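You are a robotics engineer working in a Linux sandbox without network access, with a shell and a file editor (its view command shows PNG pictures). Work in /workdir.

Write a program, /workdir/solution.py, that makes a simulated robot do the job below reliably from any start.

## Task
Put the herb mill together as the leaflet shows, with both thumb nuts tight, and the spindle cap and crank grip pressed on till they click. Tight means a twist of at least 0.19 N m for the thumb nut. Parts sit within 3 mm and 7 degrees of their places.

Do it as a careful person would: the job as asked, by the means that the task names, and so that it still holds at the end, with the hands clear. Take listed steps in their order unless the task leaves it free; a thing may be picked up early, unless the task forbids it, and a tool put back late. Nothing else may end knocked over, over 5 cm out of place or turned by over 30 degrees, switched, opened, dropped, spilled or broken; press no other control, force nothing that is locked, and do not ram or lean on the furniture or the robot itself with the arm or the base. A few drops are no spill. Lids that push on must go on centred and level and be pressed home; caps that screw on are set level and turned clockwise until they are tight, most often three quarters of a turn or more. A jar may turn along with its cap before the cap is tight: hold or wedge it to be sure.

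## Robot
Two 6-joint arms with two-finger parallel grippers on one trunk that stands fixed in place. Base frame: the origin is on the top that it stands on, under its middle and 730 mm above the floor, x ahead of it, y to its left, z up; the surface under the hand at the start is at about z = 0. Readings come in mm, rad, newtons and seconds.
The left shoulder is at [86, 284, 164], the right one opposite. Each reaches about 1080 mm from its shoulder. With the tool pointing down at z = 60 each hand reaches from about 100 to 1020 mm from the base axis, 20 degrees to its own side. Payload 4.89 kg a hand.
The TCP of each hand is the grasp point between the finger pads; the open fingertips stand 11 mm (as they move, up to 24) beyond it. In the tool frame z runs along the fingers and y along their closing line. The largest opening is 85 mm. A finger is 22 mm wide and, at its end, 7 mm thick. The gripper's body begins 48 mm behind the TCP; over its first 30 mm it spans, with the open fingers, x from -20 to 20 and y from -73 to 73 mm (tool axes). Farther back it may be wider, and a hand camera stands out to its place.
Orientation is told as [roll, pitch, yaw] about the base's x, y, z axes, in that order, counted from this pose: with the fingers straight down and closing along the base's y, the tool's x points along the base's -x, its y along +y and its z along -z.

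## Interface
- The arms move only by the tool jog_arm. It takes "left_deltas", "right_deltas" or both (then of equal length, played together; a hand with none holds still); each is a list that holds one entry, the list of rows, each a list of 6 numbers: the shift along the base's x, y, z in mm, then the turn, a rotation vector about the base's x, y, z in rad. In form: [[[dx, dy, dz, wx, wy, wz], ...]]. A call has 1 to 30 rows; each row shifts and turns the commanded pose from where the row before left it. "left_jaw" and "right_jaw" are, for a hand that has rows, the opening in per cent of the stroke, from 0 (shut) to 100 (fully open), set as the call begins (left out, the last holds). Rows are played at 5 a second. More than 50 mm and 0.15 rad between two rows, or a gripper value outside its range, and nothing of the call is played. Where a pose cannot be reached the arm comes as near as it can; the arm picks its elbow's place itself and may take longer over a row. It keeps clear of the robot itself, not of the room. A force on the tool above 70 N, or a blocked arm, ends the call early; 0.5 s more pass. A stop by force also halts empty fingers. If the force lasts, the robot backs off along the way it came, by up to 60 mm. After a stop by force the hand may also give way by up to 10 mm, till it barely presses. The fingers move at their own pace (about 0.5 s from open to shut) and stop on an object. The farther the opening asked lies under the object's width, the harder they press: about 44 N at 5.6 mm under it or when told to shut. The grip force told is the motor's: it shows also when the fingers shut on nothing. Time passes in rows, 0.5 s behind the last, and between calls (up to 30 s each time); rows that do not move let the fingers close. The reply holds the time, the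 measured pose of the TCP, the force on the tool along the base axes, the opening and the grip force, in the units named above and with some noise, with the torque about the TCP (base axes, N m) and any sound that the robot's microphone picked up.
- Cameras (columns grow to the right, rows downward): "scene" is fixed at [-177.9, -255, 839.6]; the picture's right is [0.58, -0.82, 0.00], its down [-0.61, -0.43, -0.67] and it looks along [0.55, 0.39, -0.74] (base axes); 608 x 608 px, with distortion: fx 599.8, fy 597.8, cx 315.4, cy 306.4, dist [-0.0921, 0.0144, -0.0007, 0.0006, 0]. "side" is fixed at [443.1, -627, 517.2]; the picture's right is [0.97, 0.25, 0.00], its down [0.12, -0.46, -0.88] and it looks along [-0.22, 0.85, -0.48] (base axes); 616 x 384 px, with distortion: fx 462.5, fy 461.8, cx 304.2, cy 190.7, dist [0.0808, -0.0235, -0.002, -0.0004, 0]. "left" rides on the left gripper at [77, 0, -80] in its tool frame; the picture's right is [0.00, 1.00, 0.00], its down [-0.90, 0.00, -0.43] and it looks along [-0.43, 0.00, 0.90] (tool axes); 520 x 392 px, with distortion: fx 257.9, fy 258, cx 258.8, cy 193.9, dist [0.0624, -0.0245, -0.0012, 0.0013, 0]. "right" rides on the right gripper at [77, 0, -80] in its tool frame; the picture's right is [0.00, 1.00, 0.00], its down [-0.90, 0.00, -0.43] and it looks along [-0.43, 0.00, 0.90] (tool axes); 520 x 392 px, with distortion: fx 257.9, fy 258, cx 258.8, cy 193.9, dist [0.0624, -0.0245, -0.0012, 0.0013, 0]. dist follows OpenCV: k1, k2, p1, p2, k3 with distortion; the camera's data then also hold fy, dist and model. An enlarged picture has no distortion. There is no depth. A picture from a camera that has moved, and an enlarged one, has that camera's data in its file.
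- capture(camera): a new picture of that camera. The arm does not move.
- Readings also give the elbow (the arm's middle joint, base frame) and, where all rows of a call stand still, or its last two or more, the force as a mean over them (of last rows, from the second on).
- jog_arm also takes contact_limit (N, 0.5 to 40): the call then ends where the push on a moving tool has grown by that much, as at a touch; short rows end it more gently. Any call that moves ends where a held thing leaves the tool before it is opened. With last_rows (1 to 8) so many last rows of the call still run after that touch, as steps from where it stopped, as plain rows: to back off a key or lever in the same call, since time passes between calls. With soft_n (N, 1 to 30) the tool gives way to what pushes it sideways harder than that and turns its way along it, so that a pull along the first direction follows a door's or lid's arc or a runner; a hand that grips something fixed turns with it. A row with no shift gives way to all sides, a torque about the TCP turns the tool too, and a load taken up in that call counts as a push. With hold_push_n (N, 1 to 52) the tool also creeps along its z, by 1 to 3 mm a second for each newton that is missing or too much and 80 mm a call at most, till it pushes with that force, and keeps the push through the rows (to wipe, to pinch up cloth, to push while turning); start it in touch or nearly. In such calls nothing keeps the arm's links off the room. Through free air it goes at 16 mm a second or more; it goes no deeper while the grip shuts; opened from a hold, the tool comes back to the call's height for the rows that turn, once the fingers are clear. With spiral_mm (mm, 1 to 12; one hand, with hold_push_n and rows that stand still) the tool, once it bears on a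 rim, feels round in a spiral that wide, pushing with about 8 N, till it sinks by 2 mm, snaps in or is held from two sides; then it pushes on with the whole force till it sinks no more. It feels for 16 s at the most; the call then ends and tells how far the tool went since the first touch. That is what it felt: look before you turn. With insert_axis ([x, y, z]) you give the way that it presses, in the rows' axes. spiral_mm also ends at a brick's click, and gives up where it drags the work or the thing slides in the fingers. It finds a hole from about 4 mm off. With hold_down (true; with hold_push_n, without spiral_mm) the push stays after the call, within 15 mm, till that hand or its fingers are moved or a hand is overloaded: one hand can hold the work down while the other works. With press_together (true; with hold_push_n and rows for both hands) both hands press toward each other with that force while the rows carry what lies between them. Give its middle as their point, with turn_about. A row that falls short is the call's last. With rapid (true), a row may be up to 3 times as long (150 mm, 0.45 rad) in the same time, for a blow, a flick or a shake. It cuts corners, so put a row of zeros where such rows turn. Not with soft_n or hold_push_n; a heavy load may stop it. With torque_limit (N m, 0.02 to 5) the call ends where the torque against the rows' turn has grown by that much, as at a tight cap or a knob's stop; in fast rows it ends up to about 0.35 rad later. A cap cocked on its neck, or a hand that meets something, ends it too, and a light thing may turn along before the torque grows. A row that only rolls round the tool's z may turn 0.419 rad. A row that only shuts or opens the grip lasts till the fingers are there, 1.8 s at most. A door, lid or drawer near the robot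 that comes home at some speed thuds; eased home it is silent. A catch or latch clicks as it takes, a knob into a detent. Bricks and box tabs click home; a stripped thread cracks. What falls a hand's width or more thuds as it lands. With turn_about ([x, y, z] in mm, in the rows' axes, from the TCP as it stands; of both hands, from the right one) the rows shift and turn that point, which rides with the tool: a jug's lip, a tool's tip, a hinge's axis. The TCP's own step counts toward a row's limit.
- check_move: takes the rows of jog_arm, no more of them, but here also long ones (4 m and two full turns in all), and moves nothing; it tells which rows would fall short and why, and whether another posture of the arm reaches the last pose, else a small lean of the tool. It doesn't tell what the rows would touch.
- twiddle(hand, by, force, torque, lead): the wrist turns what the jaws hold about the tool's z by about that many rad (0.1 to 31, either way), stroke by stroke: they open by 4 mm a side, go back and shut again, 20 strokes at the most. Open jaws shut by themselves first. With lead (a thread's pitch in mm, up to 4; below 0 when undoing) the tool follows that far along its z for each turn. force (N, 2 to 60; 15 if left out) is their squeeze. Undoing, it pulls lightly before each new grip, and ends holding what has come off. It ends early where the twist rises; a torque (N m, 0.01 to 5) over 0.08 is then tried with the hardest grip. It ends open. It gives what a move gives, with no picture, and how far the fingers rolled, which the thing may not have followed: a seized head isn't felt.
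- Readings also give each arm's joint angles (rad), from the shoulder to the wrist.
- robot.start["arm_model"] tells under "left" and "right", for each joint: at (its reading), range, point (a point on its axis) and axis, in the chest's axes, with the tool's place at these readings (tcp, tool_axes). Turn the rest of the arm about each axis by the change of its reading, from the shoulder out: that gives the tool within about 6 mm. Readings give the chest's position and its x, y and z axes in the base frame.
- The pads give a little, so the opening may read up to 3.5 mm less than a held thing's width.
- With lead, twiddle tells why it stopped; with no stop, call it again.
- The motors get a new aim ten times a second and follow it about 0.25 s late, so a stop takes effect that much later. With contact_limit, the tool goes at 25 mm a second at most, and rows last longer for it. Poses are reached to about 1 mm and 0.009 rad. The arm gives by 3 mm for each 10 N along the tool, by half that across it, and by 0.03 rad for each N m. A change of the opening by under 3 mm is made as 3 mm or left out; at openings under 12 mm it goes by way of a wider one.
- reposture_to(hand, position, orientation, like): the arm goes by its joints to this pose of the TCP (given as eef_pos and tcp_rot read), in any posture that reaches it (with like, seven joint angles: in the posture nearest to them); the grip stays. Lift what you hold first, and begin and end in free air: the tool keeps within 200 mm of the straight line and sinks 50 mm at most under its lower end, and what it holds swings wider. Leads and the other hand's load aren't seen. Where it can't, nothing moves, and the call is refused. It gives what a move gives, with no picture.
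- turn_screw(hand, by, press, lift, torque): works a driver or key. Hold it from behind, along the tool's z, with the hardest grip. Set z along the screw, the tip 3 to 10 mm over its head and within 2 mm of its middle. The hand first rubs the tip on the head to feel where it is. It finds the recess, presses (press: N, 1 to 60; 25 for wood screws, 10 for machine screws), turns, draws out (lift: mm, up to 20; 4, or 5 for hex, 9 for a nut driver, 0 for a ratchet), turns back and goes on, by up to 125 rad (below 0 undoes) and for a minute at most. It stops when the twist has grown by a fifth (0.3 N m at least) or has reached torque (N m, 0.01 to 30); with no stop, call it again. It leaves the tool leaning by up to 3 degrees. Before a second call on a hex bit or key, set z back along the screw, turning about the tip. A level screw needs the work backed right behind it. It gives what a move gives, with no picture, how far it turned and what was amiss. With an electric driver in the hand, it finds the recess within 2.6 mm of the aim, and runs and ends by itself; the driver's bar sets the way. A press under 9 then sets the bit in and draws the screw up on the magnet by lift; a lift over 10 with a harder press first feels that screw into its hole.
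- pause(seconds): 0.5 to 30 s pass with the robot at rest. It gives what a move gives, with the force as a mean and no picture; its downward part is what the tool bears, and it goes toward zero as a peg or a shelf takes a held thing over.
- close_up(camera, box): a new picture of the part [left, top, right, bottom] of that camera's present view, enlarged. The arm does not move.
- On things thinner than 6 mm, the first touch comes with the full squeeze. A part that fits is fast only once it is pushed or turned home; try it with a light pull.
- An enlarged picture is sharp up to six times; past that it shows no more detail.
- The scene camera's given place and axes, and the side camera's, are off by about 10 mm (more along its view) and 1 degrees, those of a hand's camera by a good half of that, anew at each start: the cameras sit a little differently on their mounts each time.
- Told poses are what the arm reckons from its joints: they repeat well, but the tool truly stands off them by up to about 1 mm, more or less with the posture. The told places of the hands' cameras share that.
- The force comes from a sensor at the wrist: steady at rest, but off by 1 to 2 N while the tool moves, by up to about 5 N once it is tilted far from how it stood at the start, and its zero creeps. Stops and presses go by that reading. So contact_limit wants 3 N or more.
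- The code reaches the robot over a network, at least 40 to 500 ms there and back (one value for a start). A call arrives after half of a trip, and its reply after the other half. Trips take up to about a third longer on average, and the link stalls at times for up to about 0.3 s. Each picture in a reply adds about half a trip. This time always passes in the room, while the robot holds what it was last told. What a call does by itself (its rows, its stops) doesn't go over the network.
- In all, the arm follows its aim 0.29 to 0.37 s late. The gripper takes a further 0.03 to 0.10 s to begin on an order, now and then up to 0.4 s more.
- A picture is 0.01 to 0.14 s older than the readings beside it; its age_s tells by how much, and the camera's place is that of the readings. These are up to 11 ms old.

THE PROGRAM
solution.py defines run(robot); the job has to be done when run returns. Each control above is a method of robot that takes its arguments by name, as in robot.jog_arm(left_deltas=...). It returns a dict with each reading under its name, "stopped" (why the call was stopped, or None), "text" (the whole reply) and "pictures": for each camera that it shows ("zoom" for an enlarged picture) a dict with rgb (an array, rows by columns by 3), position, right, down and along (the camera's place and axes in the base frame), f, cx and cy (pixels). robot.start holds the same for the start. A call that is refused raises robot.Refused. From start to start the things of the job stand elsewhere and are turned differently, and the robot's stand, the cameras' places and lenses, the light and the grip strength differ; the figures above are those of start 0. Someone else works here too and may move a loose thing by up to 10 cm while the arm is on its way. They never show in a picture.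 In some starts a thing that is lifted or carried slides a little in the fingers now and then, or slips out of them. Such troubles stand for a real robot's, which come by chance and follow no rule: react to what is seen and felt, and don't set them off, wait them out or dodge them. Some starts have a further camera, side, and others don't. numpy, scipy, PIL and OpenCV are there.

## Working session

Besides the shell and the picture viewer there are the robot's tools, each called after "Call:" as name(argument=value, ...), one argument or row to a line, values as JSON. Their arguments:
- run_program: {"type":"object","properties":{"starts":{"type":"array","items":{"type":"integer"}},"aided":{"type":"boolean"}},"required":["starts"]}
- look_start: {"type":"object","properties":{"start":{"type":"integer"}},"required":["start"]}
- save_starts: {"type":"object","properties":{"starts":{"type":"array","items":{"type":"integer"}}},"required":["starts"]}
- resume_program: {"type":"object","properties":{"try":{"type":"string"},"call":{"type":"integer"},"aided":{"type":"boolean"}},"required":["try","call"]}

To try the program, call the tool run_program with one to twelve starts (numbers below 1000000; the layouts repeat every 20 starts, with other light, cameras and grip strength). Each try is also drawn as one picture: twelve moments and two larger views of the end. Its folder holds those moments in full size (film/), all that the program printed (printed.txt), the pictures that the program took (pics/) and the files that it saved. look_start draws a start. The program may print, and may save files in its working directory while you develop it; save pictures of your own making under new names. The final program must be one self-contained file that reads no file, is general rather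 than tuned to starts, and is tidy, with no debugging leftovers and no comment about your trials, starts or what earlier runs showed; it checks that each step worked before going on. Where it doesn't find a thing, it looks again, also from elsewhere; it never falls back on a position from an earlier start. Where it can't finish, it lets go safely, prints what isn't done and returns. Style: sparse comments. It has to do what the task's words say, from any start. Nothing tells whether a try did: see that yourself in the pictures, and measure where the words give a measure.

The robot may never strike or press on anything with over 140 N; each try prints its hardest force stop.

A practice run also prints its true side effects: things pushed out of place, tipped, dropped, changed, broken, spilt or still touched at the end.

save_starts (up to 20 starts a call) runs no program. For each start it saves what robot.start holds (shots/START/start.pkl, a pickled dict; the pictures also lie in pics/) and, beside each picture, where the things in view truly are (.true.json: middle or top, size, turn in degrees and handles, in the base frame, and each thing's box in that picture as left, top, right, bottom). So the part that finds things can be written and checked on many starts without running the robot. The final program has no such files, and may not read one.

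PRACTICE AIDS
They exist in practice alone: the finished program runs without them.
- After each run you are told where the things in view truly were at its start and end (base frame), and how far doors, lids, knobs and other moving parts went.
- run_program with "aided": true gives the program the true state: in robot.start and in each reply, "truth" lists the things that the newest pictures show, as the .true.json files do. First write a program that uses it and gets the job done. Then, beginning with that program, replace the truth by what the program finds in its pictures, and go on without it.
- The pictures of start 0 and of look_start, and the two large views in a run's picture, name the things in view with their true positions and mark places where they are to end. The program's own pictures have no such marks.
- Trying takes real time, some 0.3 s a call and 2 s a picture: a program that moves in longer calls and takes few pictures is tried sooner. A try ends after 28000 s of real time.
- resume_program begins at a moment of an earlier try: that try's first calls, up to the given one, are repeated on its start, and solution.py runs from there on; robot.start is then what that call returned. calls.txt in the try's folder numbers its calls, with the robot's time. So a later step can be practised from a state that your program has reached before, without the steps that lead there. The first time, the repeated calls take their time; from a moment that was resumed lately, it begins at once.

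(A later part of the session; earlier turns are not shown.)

```bash
cd /workdir; cat src/f_survey* src/g_bench*
```

```text
# ---------------------------------------------------------------- finding things

SYMMETRY = {"housing": 360, "stand": 90, "spindle": 90, "drawer": 360, "hopper": 180, "crank": 360, "packet": 180,
            "cone": 30}


class Look(NamedTuple):
    rim: float      # height of the clearest rim
    period: int     # turn after which that rim repeats; 0 if it is round
    count: int
    sure: float     # match that leaves no doubt in a view of the whole table
    least: float    # match that a close view must reach


LOOKS = {"housing": Look(66, 180, 1, 0.55, 0.5), "hopper": Look(42, 180, 1, 0.55, 0.5),
         "ring": Look(30, 0, 1, 0.7, 0.55), "crank": Look(11.9, 0, 1, 0.74, 0.55),
         "drawer": Look(31, 180, 1, 0.71, 0.55), "stand": Look(30, 90, 1, 0.69, 0.5),
         "packet": Look(20, 180, 3, 0.86, 0.86), "nut": Look(22, 0, 2, 0.74, 0.45), "cone": Look(20, 0, 1, 0.72, 0.5),
         "cap": Look(12, 0, 1, 0.76, 0.5), "spring": Look(10.5, 0, 1, 0.8, 0.45), "grip": Look(29, 0, 1, 0.65, 0.4)}


def overhead(view, height, low, high):
    """The picture as a map (1 mm a pixel) of the level plane at that height, and where the map is valid."""
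    lens = np.array([[view.focal, 0, view.centre[0]], [0, view.focal, view.centre[1]], [0, 0, 1]])
    warp = lens @ (inv(view.pose) @ shift(*low, height))[:3, [0, 1, 3]]
    size, flags = tuple(np.subtract(high, low).astype(int)), cv2.INTER_LINEAR | cv2.WARP_INVERSE_MAP
    return (cv2.warpPerspective(view.image, warp, size, flags=flags, borderMode=cv2.BORDER_REPLICATE),
            cv2.warpPerspective(view.clear, warp, size, flags=flags) > 0.9)


def table_ends(view):
    """How far the wooden top is seen to reach, ahead and to the left."""
    image, valid = overhead(view, 0.0, (0, 0), (1000, 1000))
    warmth = np.clip(100 * np.log((image[..., 0] + 6) / (image[..., 2] + 6)) + 50, 0, 255).astype(np.uint8)
    level = cv2.threshold(warmth[valid], 0, 255, cv2.THRESH_OTSU)[0]
    wood = cv2.morphologyEx((valid & (warmth > level)).astype(np.uint8), cv2.MORPH_OPEN, np.ones((17, 17)))
    _, labels, sizes, _ = cv2.connectedComponentsWithStats(wood)
    ys, xs = np.nonzero(labels == 1 + np.argmax(sizes[1:, cv2.CC_STAT_AREA]))
    return float(np.sort(xs)[-400]), float(np.sort(ys)[-1000])


def find_leaflet(views, far_wall):
    shape = leaflet_shape()
    fits = [locate(shape, views, flat(far_wall - 200, y), [70, 90, 0, 0, 0, 10], [70, 90, 8, 0, 1, 10])
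            for y in (-80, 80, 240)]
    pose, quality = max(fits, key=lambda fit: fit[1])
    return flat(*pose[:2, 3], yaw_of(pose)), quality


def edge_map(views, height, low, high):
    """The views' edges laid on one level plane; only edges at that height coincide."""
    sums = np.zeros((*np.subtract(high, low).astype(int)[::-1], 3), np.float32)
    for view in views:
        image, valid = overhead(view, height, low, high)
        x, y, width, depth = cv2.boundingRect(valid.astype(np.uint8))
        part = np.s_[y:y + depth, x:x + width]
        if min(width, depth) > 3:
            sums[part] += np.dstack([edge_field(image[part], view.grain)[0], valid[part]]) * valid[part][..., None]
    return cv2.GaussianBlur(sums[..., :2] / np.maximum(sums[..., 2:], 1), (0, 0), 0.8)


def sightings(kind, views, low, high):
    """Places and poses at which the rim of this kind of thing seems to show, the likeliest first."""
    height, period, shape = *LOOKS[kind][:2], SHAPES[kind]
    if not period:
        shape = turned([], [(radius, z) for radius, z, x in shape.rims if not x], 1.2)
    rim = np.abs(shape.points[:, 2] - height) < 0.25
    points, tangents = shape.points[rim], shape.tangents[rim]
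    middle = np.round((points.min(0) + points.max(0)) / 2 * (1, 1, 0))
    cell = 2 if period else 1
    field = cv2.resize(edge_map(views, height, low, high), None, fx=1 / cell, fy=1 / cell, interpolation=cv2.INTER_AREA)
    half = int(norm((points - middle)[:, :2]).max() / cell) + 2
    yaws, scores = np.arange(0, period or 1, 4), []
    for yaw in yaws:
        at, along = np.rint(apply(turn(yaw), points - middle) / cell).astype(int) + half, apply(turn(yaw), tangents)
        kernel = np.zeros((2, 2 * half + 1, 2 * half + 1), np.float32)
        kernel[:, at[:, 1], at[:, 0]] = along[:, 1] ** 2 - along[:, 0] ** 2, -2 * along[:, 0] * along[:, 1]
        scores.append(sum(cv2.filter2D(field[..., k], -1, kernel[k], borderType=cv2.BORDER_CONSTANT) for k in (0, 1)))
    best = np.max(scores, 0)
    rows, columns = np.nonzero((best > 0) & (best >= cv2.dilate(best, np.ones((15, 15)))))
    for index in np.argsort(-best[rows, columns])[:300]:
        row, column = rows[index], columns[index]
        place, yaw = np.add(low, (cell * column, cell * row)), yaws[np.argmax([s[row, column] for s in scores])]
        yield place, [flat(*place, yaw + more) @ shift(*-middle) for more in range(0, SYMMETRY.get(kind, 1), 180)]


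def candidates(kind, views, low, high, is_free):
    """Fits (pose, quality) of the kind in free places of the table, the best first."""
    fits, spans = [], [6, 6, 0, 0, 0, 4] if LOOKS[kind].period else [3, 3, 0, 0, 0, min(SYMMETRY.get(kind, 0) / 2, 100)]
    for place, guesses in sightings(kind, views, low, high):
        near = [view for view in views if view.inside(view.pixels((*place, 10)), -120)]
        if near and is_free(place):
            fits.append(max((locate(SHAPES[kind], near, pose, spans) for pose in guesses), key=lambda fit: fit[1]))
        if len(fits) == LOOKS[kind].count + 3:
            break
    return sorted(fits, key=lambda fit: -fit[1])


# ---------------------------------------------------------------- finding, picking and moving parts

ANY_YAW, ACROSS, ALONG = range(0, 360, 15), (90, 270), (0, 180)
PITCHES = (0, 8, -8, 15, -15, 25, -25, 35, -35, 45, -45, 55, -55)


class Grip(NamedTuple):
    point: tuple    # where the fingertips end, in the part's frame
    width: float
    yaws: tuple     # the hand's yaws in that frame
    lean: int = 55  # the largest pitch of the hand
    slide: int = 0  # how far the fingertips go beyond that point as the hand leans, to keep off a side wall


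# The first grip of a kind is the one to fit it with; the others serve to bring it into the open.
GRIPS = {
    "housing": [Grip((0, 0, 61.5), 18, (0, 30, 150, 180, 210, 330), 25)],
    "drawer": [Grip((0, 13, 10), 55.4, ACROSS, 0), Grip((0, 40, 10), 55.4, ACROSS), Grip((0, 66, 10), 55.4, ACROSS),
               Grip((0, 77.3, 18), 3.5, ALONG, slide=11)],
    "spindle": [Grip((0, 0, 68), 8, ANY_YAW, 35)],
    "spring": [Grip((0, 0, 2), 14.8, ANY_YAW)],
    "cone": [Grip((0, 0, 2), 31.3, ANY_YAW)],
    "ring": [Grip((0, 0, 16), 50, ANY_YAW)],
    "hopper": [Grip((0, 0, 20), 60, ANY_YAW)],
    "nut": [Grip((0, 0, 4), 24.7, ANY_YAW)],
    "crank": [Grip((0, 0, 2), 21.5, ALONG), Grip((35, 0, 1), 13.6, ALONG), Grip((PIN_X, 0, 6.5), 6, ANY_YAW)],
    "cap": [Grip((0, 0, 3), 20, ANY_YAW)],
    "grip": [Grip((0, 0, 10), 26, ANY_YAW)],
}


class Pick(NamedTuple):
    grip: Grip
    pose: np.ndarray
    hover: np.ndarray
    opening: float


def grip_pose(part_pose, grip, yaw, pitch=0.0):
    point = grip.point + 6 * EZ - grip.slide * np.sin(np.radians(pitch)) * turn(yaw)[:3, 0]
    pose = part_pose @ tool_pose(point, yaw, pitch) @ shift(z=6 - fingertip(grip.width))
    dip = apply(part_pose, grip.point)[2] - 0.5 - lowest(placed(pose, hand_balls(grip.width)))
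    return raised(pose, max(dip - (grip.point[2] > 8) * 5, 0) if pitch else 0)


def level(pose):
    return flat(*pose[:2, 3], yaw_of(pose), pose[2, 3])


class Bench:
    """The table with its loose parts, and the left hand that works there; the right one stands aside."""

    def __init__(self, robot):
        self.robot, self.room, self.reserved = robot, Room(), []
        self.hand, self.idle = Hand(robot, "left", self.room), Hand(robot, "right", self.room)
        self.hand.other, self.idle.other = self.idle, self.hand
        self.things = [Thing(kind, np.eye(4), False) for kind in LOOKS for _ in range(LOOKS[kind].count)]
        self.things.append(Thing("spindle", np.eye(4), False))
        self.room.things = self.things
        self.housing, self.stand, self.spindle, self.crank = (
            self.all(kind)[0] for kind in ("housing", "stand", "spindle", "crank"))

    def all(self, kind):
        return [thing for thing in self.things if thing.kind == kind]

    def measure_room(self):
        room, hands = self.room, (self.hand, self.idle)
        for _ in range(3):
            clear = min(hand.calibrate() for hand in hands) > 0.6
            views = [hand.view((0, 0, *PICTURE)) for hand in hands]
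            room.far_wall, room.left_wall = table_ends(views[0])
            room.leaflet, quality = find_leaflet(views, room.far_wall)
            if clear and quality > 0.35:
                return self.idle.travel([tool_pose(self.idle.arm.shoulder + (x, -60, 90), 0) for x in (330, 400)])
            for hand in hands:
                hand.move(shift(-30, 0, 30) @ hand.aim, still=2)
        raise Failed("the cameras do not show the room clearly")

    def overview(self, x, y, height):
        self.hand.travel([camera_at((x + dx, y + dy, height), yaw, pitch) for dx, dy in ((0, 0), (40, -40), (-60, 0))
                          for pitch in (25, 0) for yaw in (-90, -45, 90, 45, 0, -135, 135)], STROKE)
        self.hand.play([self.hand.aim] * 2)
        return self.hand.panorama()

    def survey(self):
        """Looks over the table from high above."""
        ys = np.linspace(self.room.left_wall - 210, -170, 4)
        self.identify_all([view for y in ys for view in self.overview(330, y, 390)])

    def sweep(self, yaw):
        """Goes over the table piece by piece."""
        views, offsets = [], np.array(list(product(range(-120, 121, 40), repeat=2)))
        for middle in product((110, 330, 550), np.linspace(-150, self.room.left_wall - 140, 4)):
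            points = np.array([(*place, 0) for place in offsets + middle if self.is_free(place)])
            if len(points) > 2:
                with suppress(NoWay):
                    self.hand.go_and_see(points, 280, yaw=yaw)
                    views += self.hand.panorama()
        self.identify_all(views)

    def identify_all(self, views):
        corners = (-20, -330), (self.room.far_wall, self.room.left_wall)
        for closely, thing in product((False, True), self.things):
            if not thing.known and thing.kind in LOOKS and not (closely and thing.kind == "packet"):
                self.identify(thing, views, *corners, closely)

    def is_free(self, place):
        probe = string((*place, 6), (*place, 18), 4, 2)
        bases = min(norm(place - hand.arm.shoulder[:2]) for hand in (self.hand, self.idle))
        fitted = [thing for thing in self.things if thing.fitted]
        return min(self.room.fixed_gaps(probe[None])[0], self.room.thing_gaps(probe, fitted), bases - 95) > 0

    def identify(self, thing, views, low, high, closely=True):
        """Takes the best sighting of the thing if it is beyond doubt, or else looks closely at the likely ones."""
        look, best = LOOKS[thing.kind], (0.0, thing.pose)
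        for pose, quality in candidates(thing.kind, views, low, high, self.is_free)[:4]:
            thing.pose = pose
            if quality > look.sure and not best[0]:
                best = 1.0, thing.pose
            elif closely and quality > 0.3 and best[0] < 0.7:
                with suppress(NoWay):
                    best = max(best, (self.inspect(thing, wary=True), thing.pose), key=lambda fit: fit[0])
        thing.known, thing.pose = best[0] > look.least, best[1]
        if thing.known:
            for view in views:
                view.blockers.append((thing.pose, thing.shape))
            if thing is self.stand and not self.spindle.fitted:
                self.spindle.pose, self.spindle.known = raised(thing.pose, SPINDLE_IN_STAND), True

    def inspect(self, thing, yaw=None, wary=False):
        """Looks at the thing from close above and corrects its pose; returns the match."""
        points = around(thing.shape, thing.pose, 8)
        thing.known = True
        self.hand.go_and_see(points, 110 + np.ptp(points[:, :2], axis=0).max() / 2, yaw=yaw)
        view = self.hand.look(points, skip=(thing,))
        swing = 15 if thing.kind == "cone" else 6 * (thing.kind in SYMMETRY)
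        thing.pose, quality = locate(thing.shape, [view], thing.pose, [6, 6, 0, 0, 0, swing])
        if wary and not LOOKS[thing.kind].period:
            for kind in {"nut", "cap", "cone"} - {thing.kind}:
                if locate(SHAPES[kind], [view], thing.pose, [3, 3, 0, 0, 0, SYMMETRY.get(kind, 0) / 2])[1] > quality:
                    return 0.0
        return quality

    def see(self, thing, yaw=None):
        thing.known = thing.known and self.inspect(thing, yaw) > LOOKS[thing.kind].least
        return thing.known

    def find(self, thing, yaw=None):
        """Measures where the thing stands; if it has gone, searches first nearby and then everywhere."""
        if thing is self.spindle:
            if not thing.known or thing.pose[2, 3] < 20:
                self.find(self.stand, yaw)
                thing.pose, thing.known = raised(self.stand.pose, SPINDLE_IN_STAND), True
            return
        if self.see(thing, yaw):
            return
        last = thing.pose[:2, 3].round()
        with suppress(NoWay):
            self.identify(thing, self.overview(*last, 300), last - 190, last + 190)
        for heading in (90, -90):
            if self.see(thing, yaw):
                return
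            self.sweep(heading)
        if not self.see(thing, yaw):
            raise Failed(f"the {thing.kind} is nowhere to be seen")

    def picks(self, part, grips, pitches, accept=None):
        """The ways to take the part that have room, the easiest first."""
        hand, found = self.hand, []
        for grip, pitch, spare in product(grips, pitches, (16, 9)):
            if abs(pitch) > grip.lean:
                continue
            opening = min(grip.width + (8 if part is self.housing else spare), STROKE)
            poses = np.array([grip_pose(part.pose, grip, yaw, pitch) for yaw in grip.yaws])
            above = 12 + (0 if part is self.housing else part.shape.height - grip.point[2])
            slack = np.min([hand.slack(raised(poses, height), opening, skip=(part,), margin=3)
                            for height in (0, above, max(above, 45))], 0)
            for pose, room in zip(poses, slack):
                effort = abs(pitch) / 2.5 + abs(wrap(yaw_of(pose @ FLIP) - hand.yaw)) / 40 + 3 * grips.index(grip)
                if room > 0:
                    found.append((effort - min(room, 15) - spare / 2, Pick(grip, pose, raised(pose, above), opening)))
        picks = (pick for _, pick in sorted(found, key=lambda entry: entry[0]))
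        return filter(accept, picks) if accept else picks

    def take(self, part, picks):
        """Grips the part in the first of these ways that the arm can get to."""
        hand = self.hand
        for pick in islice(picks, 25):
            path = hand.way_to(pick.hover, pick.opening, [pick.pose])
            if path:
                break
        else:
            raise NoWay(f"there is no way to grip the {part.kind}")
        hand.follow(path, pick.opening)
        view = hand.look(around(part.shape, part.pose, 5), skip=(part,))
        if locate(part.shape, [view], part.pose, [3, 3, 0, 0, 0, 2 * (part.kind in SYMMETRY)])[1] < 0.25:
            part.known = False
            raise Failed(f"the {part.kind} is no longer where it was")
        if hand.move(pick.pose, 6.0, contact_limit=7) and norm((hand.pose - pick.pose)[:3, 3]) > 2:
            raise Failed(f"the fingers met something on their way to the {part.kind}")
        hand.settle(pick.pose)
        hand.set_opening(0)
        if not -4 < hand.opening - pick.grip.width < 2.5:
            hand.set_opening(pick.opening)
            raise Failed(f"the fingers did not close on the {part.kind}")
        hand.grasp = inv(hand.pose) @ part.pose
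        hand.grasp[1, 3] -= apply(hand.grasp, pick.grip.point)[1]
        hand.load, hand.grip = part, pick.grip

    def lift(self, part, picks):
        self.take(part, picks)
        self.hand.rise(40)
        self.check_hold()

    def check_hold(self):
        """Measures how the load sits in the fingers; one that hangs askew is set down to be taken afresh."""
        hand, part = self.hand, self.hand.load
        view = hand.look(around(part.shape, part.pose, 7), skip=(part,))
        tool = view.blockers[0][0]
        guess = tool @ hand.grasp
        axes = flat(*apply(guess, hand.grip.point)[:2], yaw_of(tool @ FLIP), apply(guess, hand.grip.point)[2] + 6)
        play, swing = 1.5 * (part.kind not in ("spindle", "spring")), 1.5 * (part.kind in SYMMETRY)
        sag = 14 * (part.kind in ("drawer", "crank"))
        pose, quality = locate(part.shape, [view], guess, [play, 0, 0, 0, 0, swing],
                               [play, play / 2, 0.4, 0, 0, swing], axes)
        slid, better = locate(part.shape, [view], raised(guess, -10), [sag / 14, 0, 13, 0, sag, 0],
                              [play / 3, play / 3, 13, 0, sag, swing], axes)
        if better > quality + 0.1:
            pose, quality = slid, better
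        hand.grasp = inv(tool) @ pose
        part.pose = hand.pose @ hand.grasp
        if part is not self.spindle and (quality < 0.25 or tilt_of(part.pose) > (7 if part is self.crank else 2.5)):
            self.set_down()
            raise Failed(f"the {part.kind} has shifted in the fingers")

    def set_down(self, accept=lambda spot: True):
        """Stands the load on a free spot of the table, out of the way of the work."""
        hand, part, room = self.hand, self.hand.load, self.room
        spots = np.array([flat(x, y, yaw) for x in range(200, 520, 30) for y in range(-130, 400, 30)
                          for yaw in range(0, 360, 45)])
        with room.supposing(room.things + self.reserved):
            balls = placed(spots, part.shape.balls[::3])
            clear = np.minimum(room.thing_gaps(balls, (part,)), room.fixed_gaps(balls))
        effort = 0.04 * (norm(spots[:, :2, 3] - (340, 110)) + norm(spots[:, :2, 3] - part.pose[:2, 3]))
        effort += [abs(wrap(yaw_of(spot) - yaw_of(part.pose))) / 40 for spot in spots]
        order = np.argsort(effort - np.minimum(clear, 55))
        spots = spots[order[clear[order] > 15]]
        for height in (0, 70):
            poses = raised(spots, height) @ inv(hand.grasp)
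            spots = spots[hand.slack(poses, hand.opening + 12, hand.carried, margin=5) > 5]
        spots = [*islice(filter(accept, spots), 10), *spots[:60:2]]
        goal = spots[hand.travel([raised(spot, 25) @ inv(hand.grasp) for spot in spots])] @ inv(hand.grasp)
        hand.move(raised(goal, -3), 3.0, contact_limit=4)
        hand.let_go()
        part.pose = flat(*part.pose[:2, 3], yaw_of(part.pose))
        hand.rise(30)
```

```bash
cd /workdir; sed -n 1,260p src/h_job.py
```

```text
# ---------------------------------------------------------------- the assembly

SPINDLE_FOOT = 48.0
SPINDLE_TOP = SPINDLE_FOOT + SPINDLE_LENGTH
CRANK_Z, CRANK_PLAY = SPINDLE_FOOT + SPINDLE_SHOULDER, 4.0
NUT_HOLD, NUT_CLEAR, NUT_PITCH, NUT_TURNS = 127.5, 31.0, 1.0, 9
NUT_SNUG, NUT_AMPLE = 0.13, 0.29
PINCH_Z, PINCH_RUN, PINCH_WIDE, PINCH_NARROW, PINCH_HOME = 152.0, 36.0, 50.0, 43.0, 36.8


class Seat(NamedTuple):
    place: tuple    # in the housing's frame
    top: float      # height of what the part goes over or into
    guided: float   # height of the part's foot from which on the spindle is inside it; 0 if it never is
    free: float     # how far above its place the part may stop and still count as put on


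SEATS = {
    "drawer": Seat((0, FRONT_Y, FLOOR_Z), 0, 0, 0),
    "spindle": Seat((0, 0, SPINDLE_FOOT), BUSH_TOP, 0, 4),
    "spring": Seat((0, 0, BUSH_TOP), SPINDLE_TOP, 130, 2),
    "cone": Seat((0, 0, 78), SPINDLE_TOP, 130, 2),
    "ring": Seat((0, 0, 60), SPINDLE_TOP, 0, 2),
    "hopper": Seat((0, 0, 90.1), SPINDLE_TOP, 114, 2),
    "nut": Seat((STUD_X, 0, 93.8), STUD_TOP, 0, 8.4),
    "crank": Seat((0, 0, CRANK_Z), SPINDLE_TOP, 147, 2),
    "grip": Seat((PIN_X, 0, CRANK_Z + 2), CRANK_Z + PIN_TOP, 0, 5),
    "cap": Seat((0, 0, CRANK_Z + 12), SPINDLE_TOP, 0, 6),
}
DRAWER_WAY, KNOB = [(-95, 22), (-87, 2), (-41, 2)], 26.0
# Places of the TCP in the housing's frame, yaws to try there, and how many of them must be free.
WORK = [(0, 0, 220, ANY_YAW[::2], 8), (0, 0, 110, ANY_YAW[::2], 8), (-STUD_X, 0, 175, ANY_YAW[::2], 6),
        (STUD_X, 0, 175, ANY_YAW[::2], 6), (PIN_X, 0, 210, ANY_YAW[::2], 6), (0, -120, 100, ACROSS, 1),
        (0, -130, 44, ACROSS, 1)]


class Assembly(Bench):
    def place_of(self, part, housing=None):
        """Where the part belongs, going by the things that it sits on."""
        housing = self.housing.pose if housing is None else housing
        x, y, z = SEATS[part.kind].place
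        if part.kind == "nut" and self.all("nut").index(part):
            x = -x
        place = housing @ shift(x, y, z)
        if part.kind == "grip" and self.crank.fitted:
            place[:2, 3] = apply(self.crank.pose, (PIN_X, 0, PIN_TOP))[:2]
        elif part.kind in ("crank", "cap") and self.spindle.fitted:
            place[:2, 3] = apply(self.spindle.pose, (0, 0, SPINDLE_LENGTH))[:2]
        return level(place)

    def seatings(self, part, grasp, opening, housing=None):
        """The ways in that have room, the easiest first; each is a list of tool poses."""
        hand, seat, place = self.hand, SEATS[part.kind], self.place_of(part, housing)
        ground, entry, twist = place[2, 3] - seat.place[2], place, 0.0
        if seat.guided and self.spindle.fitted:
            twist = wrap(yaw_of(inv(place) @ self.spindle.pose), 90) * (part is self.crank)
            entry = flat(*apply(self.spindle.pose, (0, 0, SPINDLE_LENGTH))[:2], yaw_of(place) + twist, place[2, 3])
        if part.kind == "drawer":
            stages = [place @ shift(0, y, z) for y, z in DRAWER_WAY]
        else:
            stages = [(entry, seat.top + 6)]
            if seat.guided:
                stages += [(entry, seat.guided), (place @ turn(-np.sign(twist) * CRANK_PLAY), seat.guided - 6)]
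            stages = [raised(pose, height - seat.place[2]) for pose, height in stages] + [place]
        ways = np.array([np.array(stages) @ turn(yaw) @ inv(grasp)
                         for yaw in range(0, 360, SYMMETRY.get(part.kind, 15))])
        if seat.top == SPINDLE_TOP:
            ways[..., 2, 3] = np.maximum(ways[..., 2, 3], ground + SPINDLE_TOP + 1.5 - PALM)
        slack = np.minimum(hand.slack(ways[:, 0], opening, (part, grasp), margin=2),
                           hand.slack(ways[:, -1], opening + 12, skip=(part, self.spindle), margin=0))
        effort = [abs(wrap(yaw_of(way[0] @ FLIP) - hand.yaw)) / 30 for way in ways] - np.minimum(slack, 12)
        return [ways[index] for index in np.argsort(effort) if slack[index] > 0]

    def fitting_picks(self, part):
        """The ways to take the part from which it can go straight into its place."""
        return self.picks(part, GRIPS[part.kind][:1], PITCHES if part is self.spindle else (0,),
                          lambda pick: self.seatings(part, inv(pick.pose) @ part.pose, pick.grip.width))

    def is_handy(self, part, pose):
        """Whether the part, standing at the pose, is out of the way and can be taken beside the growing mill."""
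        trial, others = Thing(part.kind, pose), [thing for thing in self.room.things if thing is not part]
        mill = self.reserved[0]
        with self.room.supposing(self.reserved[:-1] if part.kind == "drawer" else self.reserved):
            if self.room.thing_gaps(placed(pose, part.shape.balls)) < 5:
                return False
        with self.room.supposing(others + [mill] * (part.kind != "drawer")):
            picks = list(islice(self.picks(trial, GRIPS[part.kind][:1], (0,)), 4))
        if part.kind in ("drawer", "crank"):
            with self.room.supposing(self.all("stand") + [self.spindle] * (part.kind == "drawer")):
                picks = [pick for pick in picks
                         if self.seatings(part, inv(pick.pose) @ pose, pick.grip.width, mill.pose)]
        return bool(picks)

    def bring_out(self, part):
        self.lift(part, self.picks(part, GRIPS[part.kind], PITCHES))
        self.set_down(lambda spot: self.is_handy(part, spot))

    def fetch(self, part):
        first = next(self.fitting_picks(part), None) if part.known else None
        self.find(part, first and yaw_of(first.pose @ FLIP))
        try:
            self.lift(part, self.fitting_picks(part))
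        except NoWay:
            if part is self.spindle:
                raise
            self.bring_out(part)
            self.find(part)
            self.lift(part, self.fitting_picks(part))

    def standing(self):
        """The things that cannot be moved out of the way."""
        return [thing for thing in self.things if thing.kind in ("stand", "spindle", "packet")]

    def is_open(self, thing, spare):
        balls = placed(thing.pose, thing.shape.balls[::5])
        with self.room.supposing(self.standing()):
            return min(self.room.fixed_gaps(balls), self.room.thing_gaps(balls)) > spare

    def is_workable(self, site, spare=0.0):
        """Whether the hand would get at every place of the mill, with room to spare, if the housing stood there."""
        hand, room, fixed = self.hand, self.room, self.standing()
        if not self.is_open(Thing("mill", site), 3 + spare):
            return False
        with room.supposing(fixed):
            for x, y, z, yaws, needed in WORK:
                poses = [site @ tool_pose((x, y, z), yaw) for yaw in yaws]
                if np.sum(hand.slack(poses, 50, margin=2) > spare) < needed:
                    return False
        with room.supposing(fixed + [Thing("housing", site)]):
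            drawer, grip = Thing("drawer", np.eye(4)), GRIPS["drawer"][0]
            return (any(self.seatings(drawer, inv(grip_pose(np.eye(4), grip, yaw)), grip.width, site)
                        for yaw in grip.yaws)
                    and next(self.picks(self.spindle, GRIPS["spindle"], PITCHES), None) is not None)

    def track(self, site):
        """The housing at places along the way from where it stands to the site."""
        way = (site - level(self.housing.pose))[:3, 3]
        return [Thing("housing", shift(*-way * share) @ site) for share in np.linspace(0, 1, int(norm(way) / 25) + 2)]

    def choose_site(self):
        """Where the housing stands, if that will do, or else the nearest good place for it."""
        here, best = level(self.housing.pose), None
        if self.is_workable(here):
            return here
        for move in sorted(product(range(-300, 301, 12), repeat=2), key=norm):
            site = shift(*move) @ here
            if best is not None and norm((site - here)[:2, 3]) > norm((best - here)[:2, 3]) + 100:
                break
            if self.is_workable(site, 6.0) and all(self.is_open(thing, 3.0) for thing in self.track(site)[:-1]):
                best = site if best is None else best
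                with self.room.supposing(self.standing()):
                    if len(self.pinches(site @ shift(PIN_X))) > 3:
                        return site
        if best is None:
            raise Failed("there is no room to work round the housing")
        return best

    def clear_site(self):
        """Moves aside the parts that are in the way or hard to get at, and shifts the housing if it must."""
        if self.hand.load:
            self.set_down()
        if not self.stand.known:
            self.find(self.stand)
        self.find(self.housing)
        self.measure_mill()
        site = self.choose_site()
        stays = np.allclose(site, level(self.housing.pose))
        self.reserved = [Thing("mill", site), *([] if stays else self.track(site)), Thing("way", site)]
        for part in self.room.things:
            if part.kind in SEATS and part is not self.spindle:
                if not part.known:
                    self.find(part)
                for _ in range(2):
                    if not self.hand.load and not self.is_handy(part, part.pose):
                        self.find(part)
                        with suppress(NoWay):
                            self.bring_out(part)
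        if self.hand.load or stays:
            return not self.hand.load
        for thing in self.track(site):
            if self.room.thing_gaps(placed(thing.pose, thing.shape.balls[::5]), (self.housing,)) < 0:
                raise Failed("a part stands in the housing's way")
        self.slide_housing(site)
        return self.is_workable(level(self.housing.pose)) and self.clear_site()

    def slide_housing(self, site):
        hand, housing = self.hand, self.housing
        self.find(housing)
        self.take(housing, self.picks(housing, GRIPS["housing"], PITCHES, lambda pick: hand.slack(
            [site @ inv(housing.pose) @ pick.pose], pick.opening, skip=(housing,), margin=3)[0] > 0))
        hand.move(site @ inv(hand.grasp), 3.0, still=2, contact_limit=25)
        hand.let_go(8)
        housing.pose = flat(*housing.pose[:2, 3], yaw_of(housing.pose))
        hand.rise(50)
        self.find(housing)

    def measure_mill(self):
        """Measures the housing and the spindle's top from straight above."""
        hand, housing, spindle = self.hand, self.housing, self.spindle
        for _ in range(2):
            points = apply(housing.pose, np.r_[CORNERS * (72, 42, 0) + (0, 0, 66), [(0, 0, SPINDLE_TOP)]])
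            hand.go_and_see(points, 120)
            view = hand.look(around(housing.shape, housing.pose, 3), skip=(housing,))
            pose, quality = locate(housing.shape, [view], housing.pose, [5, 5, 0, 0, 0, 3])
            before = housing.pose
            if quality > LOOKS["housing"].least:
                housing.pose = pose
            else:
                housing.known = False
                self.find(housing)
            for part in self.room.things:
                if part.fitted:
                    part.pose = housing.pose @ inv(before) @ part.pose
            if quality > LOOKS["housing"].least:
                break
        if spindle.fitted and not self.crank.fitted:
            guess = housing.pose @ shift(z=SPINDLE_FOOT) @ turn(wrap(yaw_of(inv(housing.pose) @ spindle.pose), 90))
            view = hand.look(apply(guess, CORNERS * 9 + (0, 0, SPINDLE_LENGTH)), skip=(spindle,))
            pose, quality = locate(spindle.shape, [view], guess, [0, 0, 0, 2.5, 2.5, 45], [0.2, 0.2, 0.3, 3, 3, 45])
            if quality < 0.45:
                raise Failed("the spindle's top is not where it should be")
            spindle.pose = pose

    def is_seated(self, part):
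        """Looks for the part at its place, from aside and from above, and measures the mill anew."""
        hand, drawer = self.hand, part.kind == "drawer"
        place = self.place_of(part)
        part.pose, part.known, part.fitted = place, True, False
        points = around(part.shape, place, 8)
        points = points[apply(inv(place), points)[:, 1] < 10] if drawer else points[points[:, 2] > 60]
        hand.go_and_see(points, 140, 0.45, yaw_of(place) + 90 if drawer else None, 4.0 if drawer else 1.0)
        views = [hand.look(points, skip=(part,))]
        self.measure_mill()
        views.append(hand.look(points, skip=(part,)))
        place, swing = self.place_of(part), {"spindle": 45, "crank": 20, "cone": 15, "hopper": 2}.get(part.kind, 0)
        spans = [1.5, 3, 0, 0, 0, 1] if drawer else [2, 2, 2.5, 0, 5 * (part is self.crank), swing]
        pose, quality = locate(part.shape, views, place, spans, np.add(spans, (0, 0, 0.3, 0.7, 0.7, 0)))
        spans = [2, 25, 0, 0, 0, 2] if drawer else [2.5, 2.5, 30, 0, 0, swing]
        other, better = locate(part.shape, views, place @ (shift(y=-24) if drawer else shift(z=29)), spans,
                               np.add(spans, (0, 0, 0.3, 3, 3, 0)))
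        if better > quality + 0.1:
            pose, quality = other, better
        part.pose, part.known = pose, quality > 0.3
        off = inv(place) @ pose
        off[2, 3] = max(off[2, 3], off[2, 3] / 2)
        play = 2.0 * (part.kind in ("crank", "grip"))
        part.fitted = bool(part.known and norm(off[:3, 3]) < 2.8 + play and tilt_of(off) < 4.5 + play)
        return part.fitted

    def is_on_mill(self, part):
        off = (inv(self.place_of(part)) @ part.pose)[:3, 3]
        if part is self.hand.load or not part.known:
            return False
        return abs(off[0]) < 4 and (-50 < off[1] < 4 if part.kind == "drawer" else abs(off[1]) < 4 and off[2] > -4)

    def check_mill(self):
        """Makes sure, from where the hand is, that the housing still stands where it was measured."""
        hand, housing = self.hand, self.housing
        view = hand.look(around(housing.shape, housing.pose, 3), skip=(housing,))
        if len(view.edges(housing.shape, housing.pose)[0]) > 60:
```

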